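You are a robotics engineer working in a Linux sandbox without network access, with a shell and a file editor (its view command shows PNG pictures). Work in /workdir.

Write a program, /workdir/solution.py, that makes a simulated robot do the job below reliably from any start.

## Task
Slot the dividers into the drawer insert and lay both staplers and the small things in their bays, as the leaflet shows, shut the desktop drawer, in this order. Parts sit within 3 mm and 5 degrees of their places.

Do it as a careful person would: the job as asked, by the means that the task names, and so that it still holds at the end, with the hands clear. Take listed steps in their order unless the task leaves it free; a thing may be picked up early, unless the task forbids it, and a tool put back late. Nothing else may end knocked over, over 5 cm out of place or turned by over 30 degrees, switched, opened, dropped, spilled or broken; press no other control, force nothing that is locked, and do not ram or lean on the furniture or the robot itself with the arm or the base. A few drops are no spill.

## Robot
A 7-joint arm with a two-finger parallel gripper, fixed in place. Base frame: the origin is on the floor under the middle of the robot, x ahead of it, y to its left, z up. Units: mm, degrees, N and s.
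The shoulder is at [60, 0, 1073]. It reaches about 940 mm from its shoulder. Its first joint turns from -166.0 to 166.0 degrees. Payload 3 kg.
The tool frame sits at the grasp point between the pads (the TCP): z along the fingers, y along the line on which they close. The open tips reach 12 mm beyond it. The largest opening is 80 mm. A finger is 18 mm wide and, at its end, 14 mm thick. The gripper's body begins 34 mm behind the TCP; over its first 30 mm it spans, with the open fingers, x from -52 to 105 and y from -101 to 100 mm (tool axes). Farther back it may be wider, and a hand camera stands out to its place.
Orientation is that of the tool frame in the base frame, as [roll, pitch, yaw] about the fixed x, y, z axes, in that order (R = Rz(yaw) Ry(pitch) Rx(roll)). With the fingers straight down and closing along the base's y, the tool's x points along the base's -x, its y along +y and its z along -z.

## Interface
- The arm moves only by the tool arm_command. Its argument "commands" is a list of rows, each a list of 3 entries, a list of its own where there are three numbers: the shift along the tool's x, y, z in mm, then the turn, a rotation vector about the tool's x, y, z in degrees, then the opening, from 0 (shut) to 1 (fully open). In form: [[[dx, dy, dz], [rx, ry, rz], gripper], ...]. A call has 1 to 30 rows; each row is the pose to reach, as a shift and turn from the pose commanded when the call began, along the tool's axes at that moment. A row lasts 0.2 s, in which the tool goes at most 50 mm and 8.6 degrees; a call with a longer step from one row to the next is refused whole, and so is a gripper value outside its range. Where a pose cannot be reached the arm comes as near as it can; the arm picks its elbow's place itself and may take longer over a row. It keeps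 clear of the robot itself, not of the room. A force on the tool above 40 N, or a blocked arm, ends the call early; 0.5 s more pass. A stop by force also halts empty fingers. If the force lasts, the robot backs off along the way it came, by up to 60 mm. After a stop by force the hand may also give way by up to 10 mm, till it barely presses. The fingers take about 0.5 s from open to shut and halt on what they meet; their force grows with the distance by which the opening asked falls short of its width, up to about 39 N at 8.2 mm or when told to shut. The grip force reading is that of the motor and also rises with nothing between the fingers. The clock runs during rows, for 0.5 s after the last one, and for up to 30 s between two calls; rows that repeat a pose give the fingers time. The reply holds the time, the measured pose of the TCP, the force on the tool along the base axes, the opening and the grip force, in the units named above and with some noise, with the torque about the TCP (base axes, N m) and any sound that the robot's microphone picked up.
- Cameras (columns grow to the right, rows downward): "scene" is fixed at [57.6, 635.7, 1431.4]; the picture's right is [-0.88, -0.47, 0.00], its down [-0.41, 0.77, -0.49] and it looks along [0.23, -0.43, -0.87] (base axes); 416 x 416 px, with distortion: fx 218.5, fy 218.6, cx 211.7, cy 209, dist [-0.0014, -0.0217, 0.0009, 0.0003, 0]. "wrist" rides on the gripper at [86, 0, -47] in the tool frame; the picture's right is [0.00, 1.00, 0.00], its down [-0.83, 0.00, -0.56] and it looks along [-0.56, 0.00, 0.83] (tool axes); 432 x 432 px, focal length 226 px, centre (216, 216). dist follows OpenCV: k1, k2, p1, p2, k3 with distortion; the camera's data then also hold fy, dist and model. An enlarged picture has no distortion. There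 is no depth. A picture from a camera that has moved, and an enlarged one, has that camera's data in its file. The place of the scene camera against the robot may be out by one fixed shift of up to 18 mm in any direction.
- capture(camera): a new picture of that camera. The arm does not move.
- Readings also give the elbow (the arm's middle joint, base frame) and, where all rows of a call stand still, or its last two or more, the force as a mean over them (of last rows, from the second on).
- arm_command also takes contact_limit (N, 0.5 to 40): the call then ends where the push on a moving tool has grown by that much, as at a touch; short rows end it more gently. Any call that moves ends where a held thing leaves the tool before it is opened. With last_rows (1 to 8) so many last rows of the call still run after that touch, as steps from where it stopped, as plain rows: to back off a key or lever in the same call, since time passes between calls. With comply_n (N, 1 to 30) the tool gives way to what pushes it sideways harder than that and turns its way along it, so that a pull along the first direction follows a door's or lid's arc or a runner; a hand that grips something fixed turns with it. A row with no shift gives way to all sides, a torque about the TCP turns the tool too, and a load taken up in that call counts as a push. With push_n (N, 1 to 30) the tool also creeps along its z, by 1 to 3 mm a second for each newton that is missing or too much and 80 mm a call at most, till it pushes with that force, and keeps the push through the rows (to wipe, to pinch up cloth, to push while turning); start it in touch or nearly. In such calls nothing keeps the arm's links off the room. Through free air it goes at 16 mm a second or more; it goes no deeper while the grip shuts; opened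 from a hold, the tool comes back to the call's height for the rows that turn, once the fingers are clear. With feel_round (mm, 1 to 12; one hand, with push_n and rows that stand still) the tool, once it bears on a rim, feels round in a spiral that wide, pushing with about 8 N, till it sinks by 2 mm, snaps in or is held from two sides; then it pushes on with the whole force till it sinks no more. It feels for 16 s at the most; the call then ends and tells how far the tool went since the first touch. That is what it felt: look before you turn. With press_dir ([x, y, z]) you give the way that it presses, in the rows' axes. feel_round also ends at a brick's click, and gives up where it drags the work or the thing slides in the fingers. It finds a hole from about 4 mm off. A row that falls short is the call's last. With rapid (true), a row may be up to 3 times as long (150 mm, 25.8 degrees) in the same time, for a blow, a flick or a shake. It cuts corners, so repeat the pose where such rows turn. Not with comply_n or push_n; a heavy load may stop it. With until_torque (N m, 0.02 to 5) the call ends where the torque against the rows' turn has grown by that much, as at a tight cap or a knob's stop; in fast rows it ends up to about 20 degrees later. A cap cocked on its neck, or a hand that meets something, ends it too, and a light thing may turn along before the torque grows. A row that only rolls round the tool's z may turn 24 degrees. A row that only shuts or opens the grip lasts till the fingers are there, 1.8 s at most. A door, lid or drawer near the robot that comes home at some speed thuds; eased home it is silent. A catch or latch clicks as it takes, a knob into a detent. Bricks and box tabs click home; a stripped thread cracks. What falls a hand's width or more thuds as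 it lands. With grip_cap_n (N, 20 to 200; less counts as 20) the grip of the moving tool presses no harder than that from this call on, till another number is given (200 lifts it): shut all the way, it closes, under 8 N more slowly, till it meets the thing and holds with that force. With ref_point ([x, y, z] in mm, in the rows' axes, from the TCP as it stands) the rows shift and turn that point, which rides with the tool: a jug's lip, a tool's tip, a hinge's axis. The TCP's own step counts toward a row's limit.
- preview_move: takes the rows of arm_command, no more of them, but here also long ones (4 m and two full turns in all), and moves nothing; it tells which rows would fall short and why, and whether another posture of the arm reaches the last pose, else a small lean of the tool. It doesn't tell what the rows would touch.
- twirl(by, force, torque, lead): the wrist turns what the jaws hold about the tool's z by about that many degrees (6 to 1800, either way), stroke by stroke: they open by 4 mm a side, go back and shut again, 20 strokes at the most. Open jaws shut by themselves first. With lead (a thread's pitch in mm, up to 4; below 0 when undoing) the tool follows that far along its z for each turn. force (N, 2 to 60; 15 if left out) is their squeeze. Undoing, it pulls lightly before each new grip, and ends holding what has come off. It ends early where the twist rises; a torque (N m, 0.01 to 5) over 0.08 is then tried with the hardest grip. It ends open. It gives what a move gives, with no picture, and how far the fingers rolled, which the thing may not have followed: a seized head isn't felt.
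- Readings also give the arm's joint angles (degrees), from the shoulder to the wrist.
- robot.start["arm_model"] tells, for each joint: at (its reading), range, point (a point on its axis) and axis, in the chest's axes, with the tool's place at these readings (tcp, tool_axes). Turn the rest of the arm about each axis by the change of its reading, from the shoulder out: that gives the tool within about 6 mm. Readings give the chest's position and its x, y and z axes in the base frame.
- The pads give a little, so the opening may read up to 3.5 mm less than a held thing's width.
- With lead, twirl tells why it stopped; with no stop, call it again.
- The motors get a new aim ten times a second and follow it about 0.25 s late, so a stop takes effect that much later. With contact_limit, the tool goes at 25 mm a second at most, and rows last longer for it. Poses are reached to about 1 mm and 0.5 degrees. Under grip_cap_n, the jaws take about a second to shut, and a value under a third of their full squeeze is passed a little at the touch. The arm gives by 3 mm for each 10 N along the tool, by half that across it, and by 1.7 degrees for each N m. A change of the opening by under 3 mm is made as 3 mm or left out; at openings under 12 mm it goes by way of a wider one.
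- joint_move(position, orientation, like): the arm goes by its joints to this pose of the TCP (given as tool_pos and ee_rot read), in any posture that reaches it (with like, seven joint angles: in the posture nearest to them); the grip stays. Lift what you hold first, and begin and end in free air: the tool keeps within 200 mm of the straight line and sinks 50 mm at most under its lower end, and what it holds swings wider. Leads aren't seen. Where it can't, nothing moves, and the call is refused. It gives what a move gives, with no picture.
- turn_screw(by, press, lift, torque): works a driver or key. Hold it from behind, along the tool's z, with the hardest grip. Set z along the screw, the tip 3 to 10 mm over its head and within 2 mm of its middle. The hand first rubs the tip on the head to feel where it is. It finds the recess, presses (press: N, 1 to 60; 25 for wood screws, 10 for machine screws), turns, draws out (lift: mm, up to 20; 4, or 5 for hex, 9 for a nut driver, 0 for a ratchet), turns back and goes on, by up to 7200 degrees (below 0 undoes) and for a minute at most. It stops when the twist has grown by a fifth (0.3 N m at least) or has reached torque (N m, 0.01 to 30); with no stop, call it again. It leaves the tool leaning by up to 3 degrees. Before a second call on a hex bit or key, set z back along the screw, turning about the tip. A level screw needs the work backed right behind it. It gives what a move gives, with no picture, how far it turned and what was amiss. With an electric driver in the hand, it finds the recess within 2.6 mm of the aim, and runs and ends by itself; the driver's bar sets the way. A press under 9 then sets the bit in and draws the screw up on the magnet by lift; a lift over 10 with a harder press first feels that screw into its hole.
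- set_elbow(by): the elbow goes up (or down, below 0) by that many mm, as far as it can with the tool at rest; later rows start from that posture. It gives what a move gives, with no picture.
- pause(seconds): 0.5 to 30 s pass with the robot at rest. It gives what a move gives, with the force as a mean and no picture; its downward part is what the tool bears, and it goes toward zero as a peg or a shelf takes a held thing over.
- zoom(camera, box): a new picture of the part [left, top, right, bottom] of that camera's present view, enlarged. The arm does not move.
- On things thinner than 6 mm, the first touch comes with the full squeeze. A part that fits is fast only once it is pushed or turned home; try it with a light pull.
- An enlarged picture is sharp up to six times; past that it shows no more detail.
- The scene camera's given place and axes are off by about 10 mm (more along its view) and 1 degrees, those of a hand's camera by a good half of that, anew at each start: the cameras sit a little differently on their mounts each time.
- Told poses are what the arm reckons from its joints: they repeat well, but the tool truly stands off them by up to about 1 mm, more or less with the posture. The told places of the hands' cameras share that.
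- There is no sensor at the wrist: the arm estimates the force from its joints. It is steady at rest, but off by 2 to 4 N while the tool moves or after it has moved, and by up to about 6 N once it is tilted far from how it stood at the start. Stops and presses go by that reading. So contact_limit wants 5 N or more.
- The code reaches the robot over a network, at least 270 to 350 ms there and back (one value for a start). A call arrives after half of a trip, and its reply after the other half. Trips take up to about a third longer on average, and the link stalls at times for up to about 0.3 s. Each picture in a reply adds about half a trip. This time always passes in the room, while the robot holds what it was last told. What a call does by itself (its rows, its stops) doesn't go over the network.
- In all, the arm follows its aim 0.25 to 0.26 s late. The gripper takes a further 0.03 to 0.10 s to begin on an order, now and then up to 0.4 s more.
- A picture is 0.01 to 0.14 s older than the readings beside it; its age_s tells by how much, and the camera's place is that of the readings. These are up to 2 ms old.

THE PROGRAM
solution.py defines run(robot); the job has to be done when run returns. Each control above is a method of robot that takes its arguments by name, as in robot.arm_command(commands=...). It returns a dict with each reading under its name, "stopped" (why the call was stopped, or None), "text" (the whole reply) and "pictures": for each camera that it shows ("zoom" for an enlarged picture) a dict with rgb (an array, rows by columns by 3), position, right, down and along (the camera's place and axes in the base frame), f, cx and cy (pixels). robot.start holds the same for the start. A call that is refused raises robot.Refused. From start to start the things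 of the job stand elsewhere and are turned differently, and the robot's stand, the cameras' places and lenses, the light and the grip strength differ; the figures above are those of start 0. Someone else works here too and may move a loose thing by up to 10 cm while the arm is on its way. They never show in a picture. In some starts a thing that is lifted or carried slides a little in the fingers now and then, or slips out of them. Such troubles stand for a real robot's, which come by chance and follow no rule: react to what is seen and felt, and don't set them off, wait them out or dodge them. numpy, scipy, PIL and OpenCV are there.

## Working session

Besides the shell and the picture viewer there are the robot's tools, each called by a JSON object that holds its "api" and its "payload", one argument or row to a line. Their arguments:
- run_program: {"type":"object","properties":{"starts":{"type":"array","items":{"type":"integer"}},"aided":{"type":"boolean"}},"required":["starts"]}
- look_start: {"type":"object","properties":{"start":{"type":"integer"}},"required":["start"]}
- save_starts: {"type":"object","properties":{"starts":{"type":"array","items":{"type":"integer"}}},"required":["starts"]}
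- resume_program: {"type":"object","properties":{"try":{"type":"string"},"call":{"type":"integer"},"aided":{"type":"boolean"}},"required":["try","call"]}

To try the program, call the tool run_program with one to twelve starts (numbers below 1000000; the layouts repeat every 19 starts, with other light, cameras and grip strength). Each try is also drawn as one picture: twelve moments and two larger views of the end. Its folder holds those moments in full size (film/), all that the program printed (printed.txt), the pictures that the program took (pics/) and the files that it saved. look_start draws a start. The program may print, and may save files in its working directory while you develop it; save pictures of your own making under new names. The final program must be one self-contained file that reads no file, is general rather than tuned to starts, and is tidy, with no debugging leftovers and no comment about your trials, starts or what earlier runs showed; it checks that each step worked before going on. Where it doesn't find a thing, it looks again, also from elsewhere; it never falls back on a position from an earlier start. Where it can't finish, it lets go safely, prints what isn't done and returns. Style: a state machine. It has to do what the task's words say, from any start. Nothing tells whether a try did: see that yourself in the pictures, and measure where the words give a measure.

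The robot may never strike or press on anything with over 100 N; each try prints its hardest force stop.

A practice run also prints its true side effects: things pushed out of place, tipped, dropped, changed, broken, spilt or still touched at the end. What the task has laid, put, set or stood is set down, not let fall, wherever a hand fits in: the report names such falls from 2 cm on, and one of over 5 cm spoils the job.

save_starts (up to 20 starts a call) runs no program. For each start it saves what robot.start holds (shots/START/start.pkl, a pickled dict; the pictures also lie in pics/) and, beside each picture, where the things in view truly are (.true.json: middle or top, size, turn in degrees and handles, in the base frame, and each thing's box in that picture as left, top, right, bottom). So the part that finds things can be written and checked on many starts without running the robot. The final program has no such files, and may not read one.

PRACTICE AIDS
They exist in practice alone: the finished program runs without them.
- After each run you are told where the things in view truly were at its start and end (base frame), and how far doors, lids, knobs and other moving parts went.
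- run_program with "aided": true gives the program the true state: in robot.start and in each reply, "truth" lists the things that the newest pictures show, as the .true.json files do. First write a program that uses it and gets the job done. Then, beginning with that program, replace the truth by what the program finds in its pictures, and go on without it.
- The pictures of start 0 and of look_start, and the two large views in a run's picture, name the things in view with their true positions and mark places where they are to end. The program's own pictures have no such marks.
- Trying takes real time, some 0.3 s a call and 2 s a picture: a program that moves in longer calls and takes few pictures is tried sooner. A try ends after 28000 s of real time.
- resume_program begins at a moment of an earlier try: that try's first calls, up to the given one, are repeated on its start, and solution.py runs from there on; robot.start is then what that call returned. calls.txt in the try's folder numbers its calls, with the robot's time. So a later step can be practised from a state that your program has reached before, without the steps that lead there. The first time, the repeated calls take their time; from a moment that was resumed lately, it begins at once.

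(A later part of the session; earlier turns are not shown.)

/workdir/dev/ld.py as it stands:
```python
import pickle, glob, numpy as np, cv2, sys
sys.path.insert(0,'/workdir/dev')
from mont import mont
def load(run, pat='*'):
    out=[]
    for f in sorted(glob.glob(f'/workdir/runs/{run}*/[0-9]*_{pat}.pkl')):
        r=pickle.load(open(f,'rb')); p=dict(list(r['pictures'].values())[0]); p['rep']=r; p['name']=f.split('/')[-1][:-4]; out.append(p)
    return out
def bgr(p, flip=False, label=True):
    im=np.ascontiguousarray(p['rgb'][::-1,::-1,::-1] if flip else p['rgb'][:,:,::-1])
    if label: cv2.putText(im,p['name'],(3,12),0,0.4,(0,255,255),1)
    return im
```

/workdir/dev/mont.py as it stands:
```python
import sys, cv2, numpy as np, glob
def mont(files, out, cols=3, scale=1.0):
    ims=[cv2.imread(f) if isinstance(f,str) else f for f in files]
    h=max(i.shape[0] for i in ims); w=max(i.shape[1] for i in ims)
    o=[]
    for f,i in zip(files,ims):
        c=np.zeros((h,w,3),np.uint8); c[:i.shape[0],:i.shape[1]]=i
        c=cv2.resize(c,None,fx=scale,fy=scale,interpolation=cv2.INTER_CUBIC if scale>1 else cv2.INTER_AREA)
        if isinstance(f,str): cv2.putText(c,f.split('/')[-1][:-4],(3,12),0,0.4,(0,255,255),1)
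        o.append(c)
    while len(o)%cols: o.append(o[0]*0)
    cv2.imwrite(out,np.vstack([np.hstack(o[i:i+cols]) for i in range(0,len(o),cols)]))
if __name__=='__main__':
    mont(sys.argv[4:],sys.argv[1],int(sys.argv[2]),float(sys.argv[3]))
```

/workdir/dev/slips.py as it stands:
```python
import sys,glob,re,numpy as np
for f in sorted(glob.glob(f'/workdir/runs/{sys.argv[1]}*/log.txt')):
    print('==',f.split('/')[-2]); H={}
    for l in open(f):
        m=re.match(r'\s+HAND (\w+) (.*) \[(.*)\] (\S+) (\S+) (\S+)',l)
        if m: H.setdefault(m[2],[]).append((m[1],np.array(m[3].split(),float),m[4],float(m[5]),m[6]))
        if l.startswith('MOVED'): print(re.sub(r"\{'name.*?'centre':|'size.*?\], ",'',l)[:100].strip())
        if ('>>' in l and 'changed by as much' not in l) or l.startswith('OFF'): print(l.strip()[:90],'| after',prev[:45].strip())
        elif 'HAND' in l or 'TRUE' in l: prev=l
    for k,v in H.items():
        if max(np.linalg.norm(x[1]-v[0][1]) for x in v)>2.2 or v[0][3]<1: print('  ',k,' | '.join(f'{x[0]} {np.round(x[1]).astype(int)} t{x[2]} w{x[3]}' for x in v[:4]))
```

```bash
cd /workdir; python3 dev/slips.py 012 | cut -c1-200
```

```text
== 012_start0
OFF [-0.1  0.7  2.8] | after HAND back plain divider [-0.3 -0.8  1.5] 1
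OFF [1.06196616 1.63353903 2.9       ] | after HAND lift plain divider2 [-0.7  0.1  2.4]
OFF [ 0.  -0.1 -3.5] | after HAND over plain divider2 [-0.4 -0.3  2.9]
OFF [0.2 1.4 3.4] | after HAND back plain divider2 [-0.9 -0.4  2.5]
OFF [ 0.9  0.2 -2.9] | after HAND back plain divider2 [-0.9 -0.4  2.5]
>> stopped in row 7: the force on the tool passed its limit at 57 N (the readings are from | after HAND back plain divider2 [-0.9 -0.4  2.5]
OFF [-0.09965779 -0.48946695  4.9       ] | after HAND grip notched divider [-12.9   2.1  36
OFF [  2.70034221  -2.68946695 -10.6       ] | after HAND grip notched divider [-12.9   2.1  36
>> stopped in row 4: the force on the tool passed its limit at 44 N (the readings are from | after HAND back notched divider [-14.6  -0.9  74
OFF [-1.64377543  2.18159435 -0.09906579] | after HAND back notched divider [-14.6  -0.9  74
>> heard: thud | after HAND grip yellow staple refill [ 0.1 -0.2
>> stopped in row 7: the held thing left the tool; the commanded pose is now the measured  | after HAND grip yellow staple refill [ 0.1 -0.2
OFF [1.7 0.6 5.3] | after HAND back yellow staple refill [  4.3  -0.
   notched divider grip [-13   2  37] t0 w0.0 | lift [-13   0 104] t0 w0.0 | over [ 39 290  74] t0 w0.0 | back [-15  -1  75] t0 w0.0
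   yellow staple refill grip [0 0 4] t11 w35.2 | lift [  4   0 138] t12 w0.0 | over [  40 -400   92] t12 w0.0 | back [  4   0 142] t12 w0.0
== 012_start14
>> stopped in row 5: the held thing left the tool; the commanded pose is now the measured  | after HAND grip plain divider [ 0.8 -0.3  1.8] 0
OFF [-1.4  1.2  1.9] | after HAND back plain divider [-3.4 37.8 93.3] 1
OFF [-1.5 -0.3 -4.8] | after HAND grip plain divider2 [-0.7  0.4  3.7]
OFF [ 2.1 -0.5  3.4] | after HAND grip plain divider2 [-0.7  0.4  3.7]
>> stopped in row 6: the force on the tool passed its limit at 69 N (the readings are from | after HAND back plain divider2 [ 0.1 -0.3  2.6]
OFF [2.02623792 0.92899353 8.7       ] | after HAND grip notched divider [-11.    1.4  39
OFF [ 1.22623792 -1.97100647 -9.4       ] | after HAND grip notched divider [-11.    1.4  39
OFF [0.95027791 1.44522728 1.3       ] | after HAND lift notched divider [-14.5  -0.8 104
OFF [ 2.92623792 -0.17100647 15.8       ] | after HAND back notched divider [-14.   0.  74.]
>> stopped in row 2: the force on the tool passed its limit at 42 N (the readings are from | after HAND back notched divider [-14.   0.  74.]
OFF [ 1.87297912 -0.18088922 -3.84204515] | after HAND back notched divider [-14.   0.  74.]
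   plain divider grip [1 0 2] t0 w4.1 | lift [ -3  38 133] t100 w0.0 | over [ 50 295  94] t100 w0.0 | back [-3 38 93] t100 w0.0
   notched divider grip [-11   1  40] t0 w0.0 | lift [-14  -1 104] t0 w0.0 | over [ 76 295  74] t0 w0.0 | back [-14   0  74] t0 w0.0
   blue stapler grip [0 0 4] t0 w33.4 | lift [0 1 4] t0 w33.4 | over [1 0 4] t0 w33.4 | back [0 0 8] t4 w33.1
== 012_start15
OFF [0.55944084 0.83606435 2.2       ] | after HAND lift plain divider [0.6 0.1 1.9] 0 4.
>> stopped in row 5: the held thing left the tool; the commanded pose is now the measured  | after HAND grip plain divider2 [-0.3  0.   2.3]
OFF [0.7246222  0.99902654 8.        ] | after HAND back plain divider2 [  0.6 -15.8  77.
OFF [-0.3753778  -0.70097346 -8.3       ] | after HAND grip notched divider [-12.8  -0.3  10
OFF [0.3246222  0.89902654 4.2       ] | after HAND back notched divider [-12.4   0.2   9
MOVED blue stapler  [796.0, 436.0, 765.0], 'yaw': 43.0, 'tilt': 0, 'foot_top_z': [740.0, 791.0]}
>> stopped in row 5: the held thing left the tool; the commanded pose is now the measured  | after HAND grip green staple remover [-0.5  0.2
OFF [ 1.8  1.  11.4] | after HAND back green staple remover [ -0.2   0.
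   plain divider2 grip [0 0 2] t0 w4.0 | lift [  1 -16 118] t90 w0.0 | over [-34 232  78] t90 w0.0 | back [  1 -16  77] t90 w0.0
   green staple remover grip [ 0  0 -1] t0 w28.0 | lift [ 0  0 83] t0 w0.0 | over [  84 -325   86] t0 w0.0 | back [  0   1 135] t0 w0.0
== 012_start16
>> stopped in row 8: the held thing left the tool; the commanded pose is now the measured  | after HAND lift plain divider2 [-1.   0.7  1.4]
   plain divider2 grip [-1  1  2] t0 w4.1 | lift [-1  1  1] t0 w4.1 | over [ 3 48 35] t91 w0.0 | back [ -45 -198   35] t91 w0.0
== 012_start2
>> stopped in row 4: the held thing left the tool; the commanded pose is now the measured  | after HAND grip plain divider [-0.2 -0.7  2.1] 0
OFF [ 1.7  2.1 12.9] | after HAND back plain divider [ 0.2 -0.4 74.3] 0
OFF [1.7 0.5 2.2] | after HAND lift plain divider2 [-0.6  0.2  2.5]
OFF [-2.1 -0.3 -2.2] | after HAND over plain divider2 [-1.   0.5  2.2]
OFF [ 1.5 -0.3  1.9] | after HAND back plain divider2 [-1.1  0.3  1.8]
OFF [3.29856783 0.57509825 2.61432176] | after HAND back short divider [-16.   0.   1.] 0
MOVED orange tape roll  [634.0, -546.0, 749.0], 'yaw': -114.0, 'tilt': 0, 'foot_top_z': [740.0, 759.
   plain divider grip [ 0 -1  2] t0 w4.0 | lift [  0   0 101] t0 w0.0 | over [ 31 261  74] t0 w0.0 | back [ 0  0 74] t0 w0.0
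== 012_start4
OFF [2.85944084 1.93606435 3.5       ] | after HAND lift plain divider [ 0.4 -0.1 27.7] 0
OFF [4.25944084 0.83606435 2.4       ] | after HAND lift plain divider [ 0.4 -0.1 27.7] 0
>> stopped in row 6: the held thing left the tool; the commanded pose is now the measured  | after HAND over plain divider [-3.   1.  27.5] 1
OFF [-7.1 -4.7 -7.1] | after HAND back plain divider [  1.1 -48.1  87.4
OFF [-5.40097346 -4.4753778  -3.        ] | after HAND over notched divider [-13.5   0.6   2
>> stopped in row 4: the force on the tool passed its limit at 51 N (the readings are from | after HAND back notched divider [-8.  -6.8  3. ]
OFF [-3.87322013  5.52765629 -1.11279152] | after HAND back notched divider [-8.  -6.8  3. ]
   plain divider grip [0 0 1] t0 w4.1 | lift [ 0  0 28] t0 w2.9 | over [-3  1 28] t1 w2.9 | back [  1 -48  87] t106 w0.0
   plain divider2 grip [0 0 2] t0 w4.1 | lift [0 0 2] t0 w4.1 | over [1 1 2] t14 w3.6 | back [-8  0  9] t15 w4.1
   notched divider grip [-14   1   2] t0 w4.1 | lift [-14   0   2] t0 w4.1 | over [-14   1   2] t0 w4.1 | back [-8 -7  3] t0 w18.2
```

```bash
cd /workdir; cat > /tmp/a.py <<'E'
import sys; sys.path.insert(0,'/workdir/dev')
from ld import *
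ims=[]
g=(255*(np.arange(256)/255)**0.6).astype(np.uint8)
for r in ('011_start0','011_start14','011_start8'):
    P=load(r,'ins')+load(r,'insz')[2:]+load(r,'calz')[:1]
    ims+=[g[bgr(p,True)] for p in P]
mont(ims,'tmp/m.png',4,1.1)
print(P[0]['rep']['last'].keys()); import pickle
s=pickle.load(open('shots/0/start.pkl','rb')); print(s['arm_model'])
E
python3 /tmp/a.py
```

```text
dict_keys(['stopped', 'text', 'clock', 'tool_pos', 'ee_rot', 'force', 'mean force', 'wrist_torque', 'width', 'grasp_force', 'joint angles', 'elbow', "joints allow a turn about the tool's z of", 'chest position', 'chest axes', 'truth'])
{'at': [14.15, -20.96, 1.59, 145.37, 0.6, 55.47, 15.11], 'range': [[-164.0, 164.0], [-99.0, 99.0], [-164.0, 164.0], [6.0, 174.0], [-164.0, 164.0], [-33.0, 179.0], [-209.0, 119.0]], 'point': [[60.0, 0.0, 0.0], [60.0, 0.0, 0.0], [-49.6, -27.6, 295.1], [24.5, -6.6, 324.6], [374.9, 89.9, 175.6], [374.9, 89.9, 175.6], [460.0, 113.1, 68.8]], 'axis': [[0.0, 0.0, 1.0], [-0.2445, 0.9697, 0.0], [-0.3469, -0.0875, 0.9338], [-0.2695, 0.9629, -0.0099], [0.7959, 0.2169, -0.5652], [-0.2638, 0.9646, -0.0013], [0.0022, -0.0007, -1.0]], 'slides': [False, False, False, False, False, False, False], 'tcp': [460.2, 113.0, -31.2], 'tool_axes': [[-1.0, -0.0032, -0.0022], [-0.0032, 1.0, -0.0008], [0.0022, -0.0007, -1.0]]}
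```

View /workdir/tmp/m.png

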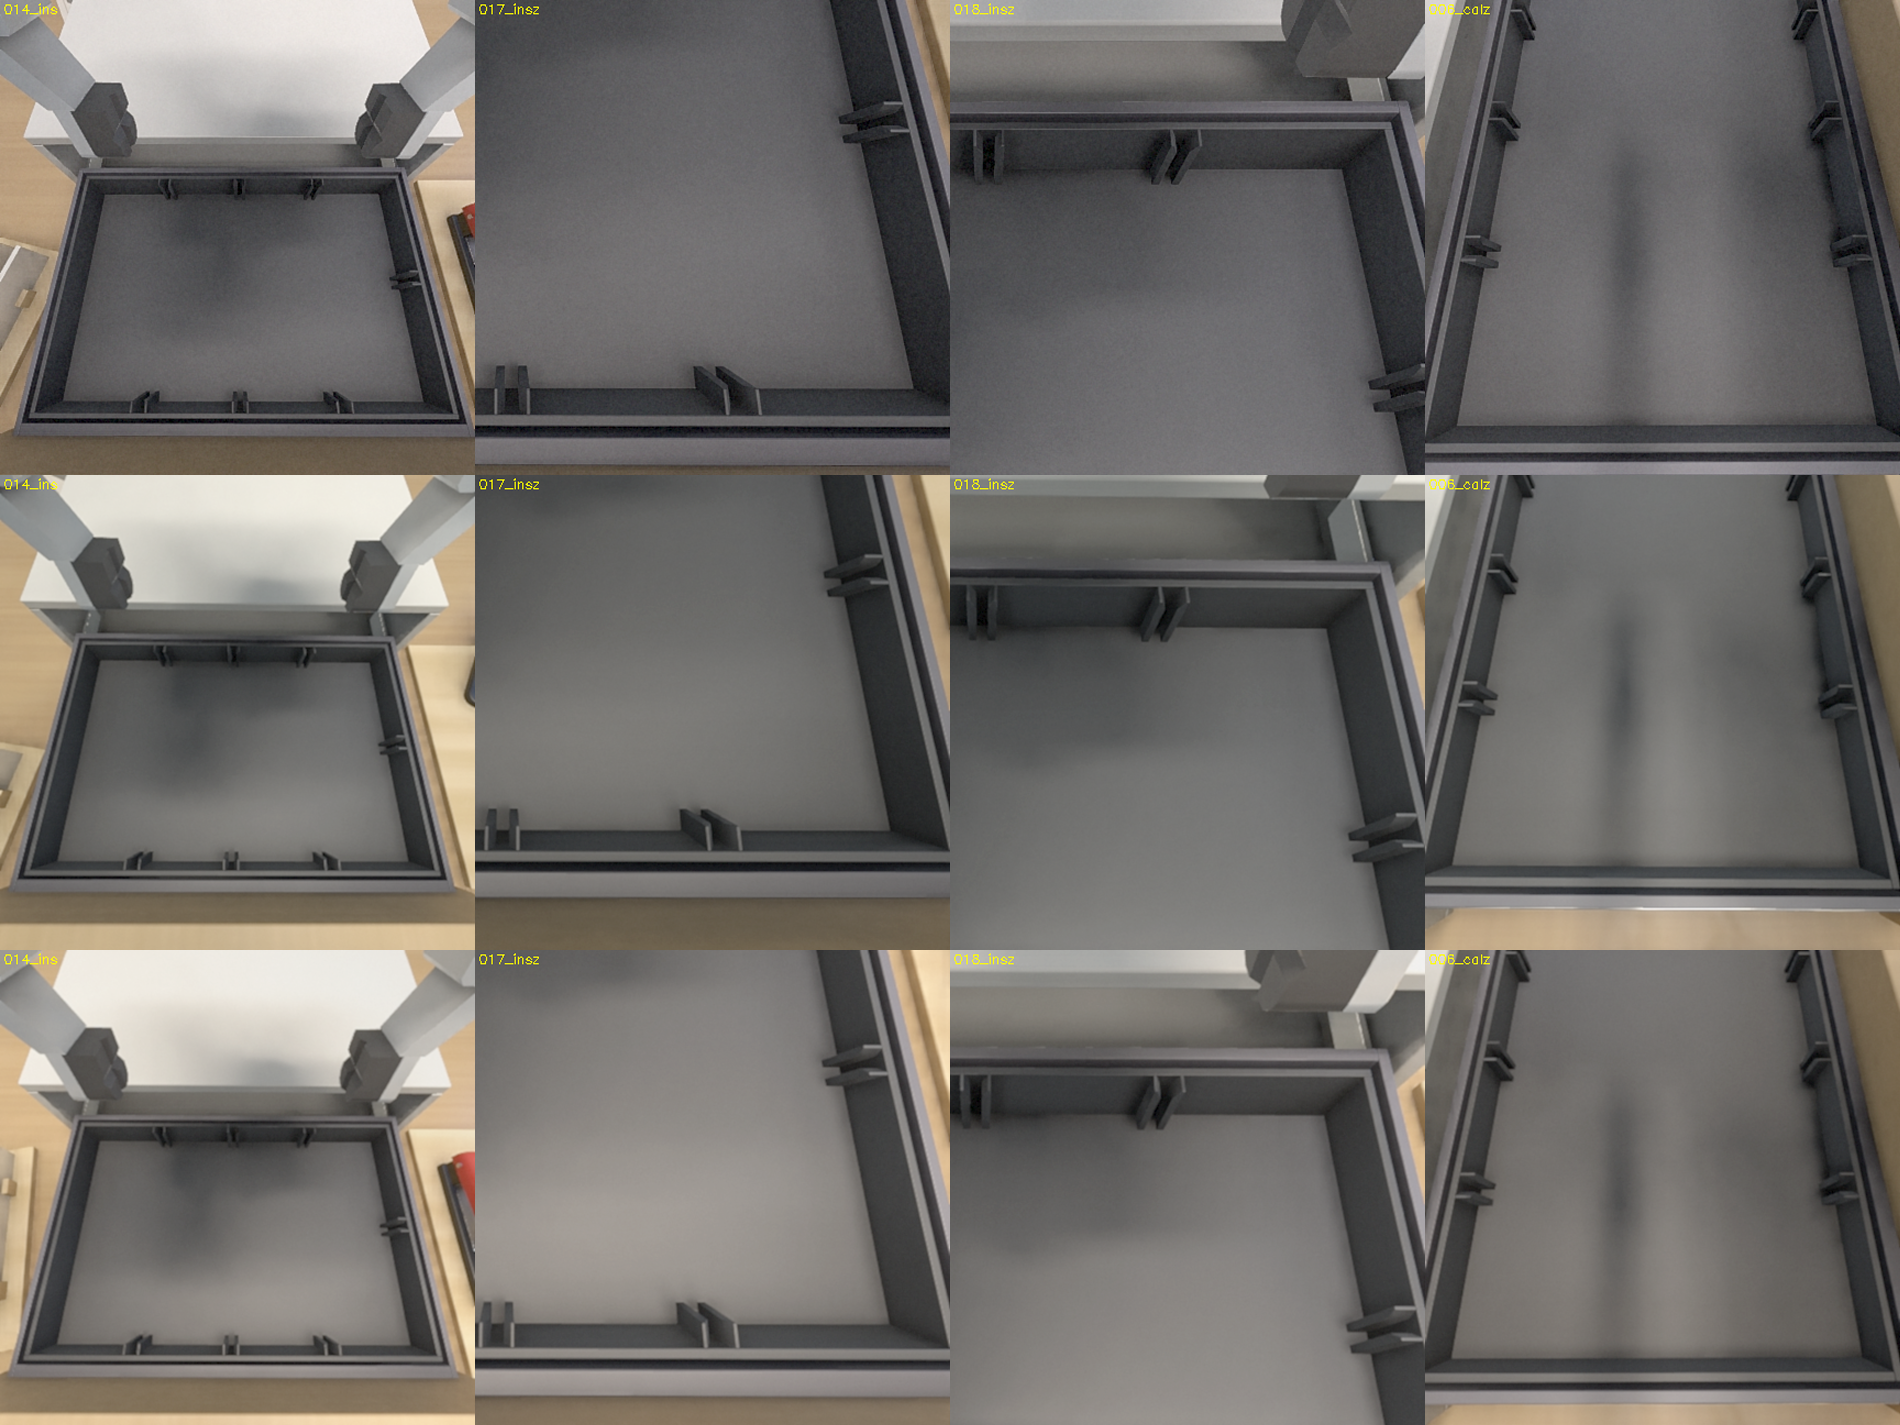

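```bash
mkdir -p /workdir/src; cd /workdir; cat > src/10_geometry.py <<'E'
import itertools
import math
from dataclasses import dataclass, field

import cv2
import numpy as np
from scipy.spatial import ConvexHull
from scipy.spatial.transform import Rotation

# ---------------------------------------------------------------------------------------
# Geometry. A pose is a 4x4 matrix; a box is the 4x4 matrix that maps the cube [-1, 1]^3
# onto it. Lengths are in mm, angles in degrees.
# ---------------------------------------------------------------------------------------

inv = np.linalg.inv
norm = np.linalg.norm
UP = np.array([0.0, 0.0, 1.0])
CUBE = np.array(list(itertools.product((-1.0, 1.0), repeat=3)))
NO_BOXES = np.zeros((0, 4, 4))


def pose(rotation, position):
    out = np.eye(4)
    out[:3, :3], out[:3, 3] = rotation, position
    return out


def shift(x=0.0, y=0.0, z=0.0):
    return pose(np.eye(3), (x, y, z))


def turn(axes, angles):
    return pose(Rotation.from_euler(axes, angles, degrees=True).as_matrix(), 0.0)


def twist(values):
    """Poses from rows of shift and rotation vector."""
    values = np.array(values, float)
    out = np.zeros(values.shape[:-1] + (4, 4))
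    out[..., :3, :3] = Rotation.from_rotvec(values[..., 3:], degrees=True).as_matrix()
    out[..., :3, 3], out[..., 3, 3] = values[..., :3], 1.0
    return out


def rotvec(frame):
    return Rotation.from_matrix(frame[:3, :3]).as_rotvec(degrees=True)


def apply(frame, points):
    moved = np.asarray(points, float) @ np.swapaxes(frame[..., :3, :3], -1, -2)
    return moved + (frame[..., None, :3, 3] if np.ndim(points) > 1 else frame[..., :3, 3])


def unit(vectors):
    return vectors / np.maximum(norm(vectors, axis=-1, keepdims=True), 1e-9)


def wrap(angle):
    return (angle + 180.0) % 360.0 - 180.0


def bearing(vector):
    return np.degrees(np.arctan2(vector[..., 1], vector[..., 0]))


def angle_between(a, b):
    return math.degrees(math.acos(np.clip(unit(a) @ unit(b), -1.0, 1.0)))


def down(heading, pitch=0.0, roll=0.0):
    """Fingers down, camera looking towards heading; pitch swings the fingers that way."""
    return turn("ZXY", (heading, roll, 180.0 - pitch))


def box(x0, x1, y0, y1, z0, z1):
    low, high = np.array([x0, y0, z0], float), np.array([x1, y1, z1], float)
    return pose(np.diag(abs(high - low) / 2), (low + high) / 2)


def block(x, y, z):
    return box(-x / 2, x / 2, -y / 2, y / 2, -z / 2, z / 2)


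def gaps(movers, fixed, far=12.0):
    """Distance (a lower bound, at most far; below 0 inside) of each mover to the fixed boxes."""
    flat = movers.reshape(-1, 4, 4)
    out = np.full(len(flat), far)
    for other in fixed:
        sides = unit(other[:3, :3].T)
        apart = flat[:, :3, 3] - other[:3, 3]
        rough = (abs(apart @ sides.T) - abs(sides @ flat[:, :3, :3]).sum(-1)
                 - norm(other[:3, :3], axis=0)).max(1)
        near = np.flatnonzero(rough < out)
        if not len(near):
            continue
        spans = flat[near, :3, :3]
        own = unit(spans.transpose(0, 2, 1))
        crossed = np.cross(own[:, :, None], sides).reshape(-1, 9, 3) + 1e-6 * sides[0]
        axes = np.concatenate([own, unit(crossed)], axis=1)
        fine = (abs(axes @ apart[near, :, None])[..., 0] - abs(axes @ spans).sum(-1)
                - abs(axes @ other[:3, :3]).sum(-1)).max(1)
        out[near] = np.minimum(out[near], np.maximum(rough[near], fine))
    return out.reshape(movers.shape[:-2])


def hidden(eye, points, boxes, slack=1.5):
    """Which points lie behind one of the boxes as seen from eye."""
    if not len(boxes):
        return np.zeros(len(points), bool)
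    into = inv(boxes)
    start = apply(into, eye)[:, None]
    run = apply(into, points + slack * unit(eye - points)) - start + 1e-9
    first, second = (-1 - start) / run, (1 - start) / run
    enter, leave = np.minimum(first, second).max(-1), np.maximum(first, second).min(-1)
    return ((enter < leave) & (enter < 1) & (enter > 0)).any(0)


E
cat > /tmp/a.py <<'E'
import sys; sys.path.insert(0,'/workdir/dev')
from ld import *
import glob
ims=[cv2.imread(glob.glob(f'shots/{n}/pics/*scene.png')[0]) for n in (1,2,3,5,7,9,10,11,12,13,15,17)]
mont(ims,'tmp/m.png',4,1.0)
import pickle
s=pickle.load(open('shots/0/start.pkl','rb'))
for k,p in s['pictures'].items(): print(k,{a:b for a,b in p.items() if a!='rgb'})
print({a:b for a,b in load('011_start0','insz')[0].items() if a not in('rgb','rep')})
for n in range(19):
    s=pickle.load(open(f'shots/{n}/start.pkl','rb')); print(n,s['chest position'],s['tool_pos'],s['ee_rot'],round(s['pictures']['wrist']['f'],1), s['pictures']['wrist']['rgb'].shape[0], s['pictures']['scene']['rgb'].shape[0], 'dist' in s['pictures']['wrist'])
E
python3 /tmp/a.py
```

```text
scene {'position': array([  57.6,  635.7, 1431.4]), 'right': array([-0.8845, -0.4665,  0.    ]), 'down': array([-0.4065,  0.7707, -0.4907]), 'along': array([ 0.2289, -0.434 , -0.8713]), 'f': 218.5, 'cx': 211.7, 'cy': 209.0, 'fy': 218.6, 'dist': array([-0.0014, -0.0217,  0.0009,  0.0003,  0.    ]), 'model': 'radial', 'age_s': 0.086}
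wrist {'position': array([ 373.2,  112. , 1088.1]), 'right': array([-4.e-03,  1.e+00,  9.e-04]), 'down': array([0.825 , 0.0028, 0.5651]), 'along': array([ 0.565 ,  0.0031, -0.825 ]), 'f': 225.9, 'cx': 216.0, 'cy': 216.0, 'age_s': 0.098}
{'position': array([ 362.2,  488.5, 1000. ]), 'right': array([-0.708 ,  0.7062,  0.0049]), 'down': array([0.6675, 0.6669, 0.3311]), 'along': array([ 0.2305,  0.2377, -0.9436]), 'f': 495.4, 'cx': 39.5, 'cy': 403.5, 'age_s': 0.09, 'name': '015_insz'}
0 [-0.1, 0.0, 1073.0] [460.3, 113.2, 1041.8] [180.0, 0.1, -179.8] 225.9 432 416 False
1 [-0.1, 0.1, 1073.0] [443.5, 71.2, 1019.8] [-180.0, 0.0, 179.8] 225.9 432 416 False
2 [-0.0, 0.0, 1073.0] [435.5, -31.0, 1015.5] [-180.0, 0.0, -180.0] 225.9 432 416 False
3 [-0.0, -0.2, 1072.9] [426.2, 130.4, 1044.1] [-180.0, 0.0, 180.0] 225.9 432 416 False
4 [-0.0, 0.1, 1073.0] [429.8, 349.7, 1097.8] [180.0, 0.0, 179.9] 225.9 432 416 False
5 [-0.1, 0.0, 1073.0] [16.6, 431.3, 1008.3] [-180.0, 0.0, -180.0] 225.9 432 416 False
6 [0.0, 0.1, 1073.0] [437.9, 84.0, 1032.3] [-180.0, 0.0, -180.0] 225.9 432 416 False
7 [-0.1, -0.0, 1073.1] [312.0, 358.6, 1099.7] [-179.8, -0.1, -180.0] 225.9 432 416 False
8 [-0.1, 0.0, 1073.1] [526.4, 26.7, 1043.5] [180.0, 0.0, -179.9] 225.9 432 416 False
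9 [0.3, 0.0, 1073.0] [473.1, -9.1, 1037.6] [180.0, 0.0, -179.9] 225.9 432 416 False
10 [-0.1, 0.0, 1073.1] [382.4, 298.6, 1055.7] [-180.0, 0.0, -180.0] 225.9 432 416 False
11 [-0.1, 0.0, 1072.9] [57.6, 523.8, 1055.9] [-179.9, 0.0, -180.0] 225.9 432 416 False
12 [-0.0, -0.1, 1073.2] [90.3, 401.7, 1011.6] [179.9, 0.0, -180.0] 225.9 432 416 False
13 [0.0, -0.1, 1073.0] [201.0, 498.4, 1099.2] [-180.0, 0.0, -180.0] 225.9 432 416 False
14 [0.1, -0.2, 1073.0] [485.9, 264.3, 1033.7] [180.0, 0.0, 180.0] 225.9 432 416 False
15 [-0.0, -0.1, 1073.1] [441.9, 119.4, 1060.4] [-180.0, 0.0, -180.0] 225.9 432 416 False
16 [0.1, -0.1, 1073.2] [64.8, 485.3, 1038.3] [-180.0, 0.0, -180.0] 225.9 432 416 False
17 [-0.1, 0.2, 1073.0] [63.4, 375.7, 1036.9] [179.8, -0.1, -180.0] 225.9 432 416 False
18 [0.0, 0.0, 1073.0] [377.8, 239.4, 1048.0] [-180.0, 0.0, -180.0] 225.9 432 416 False
```

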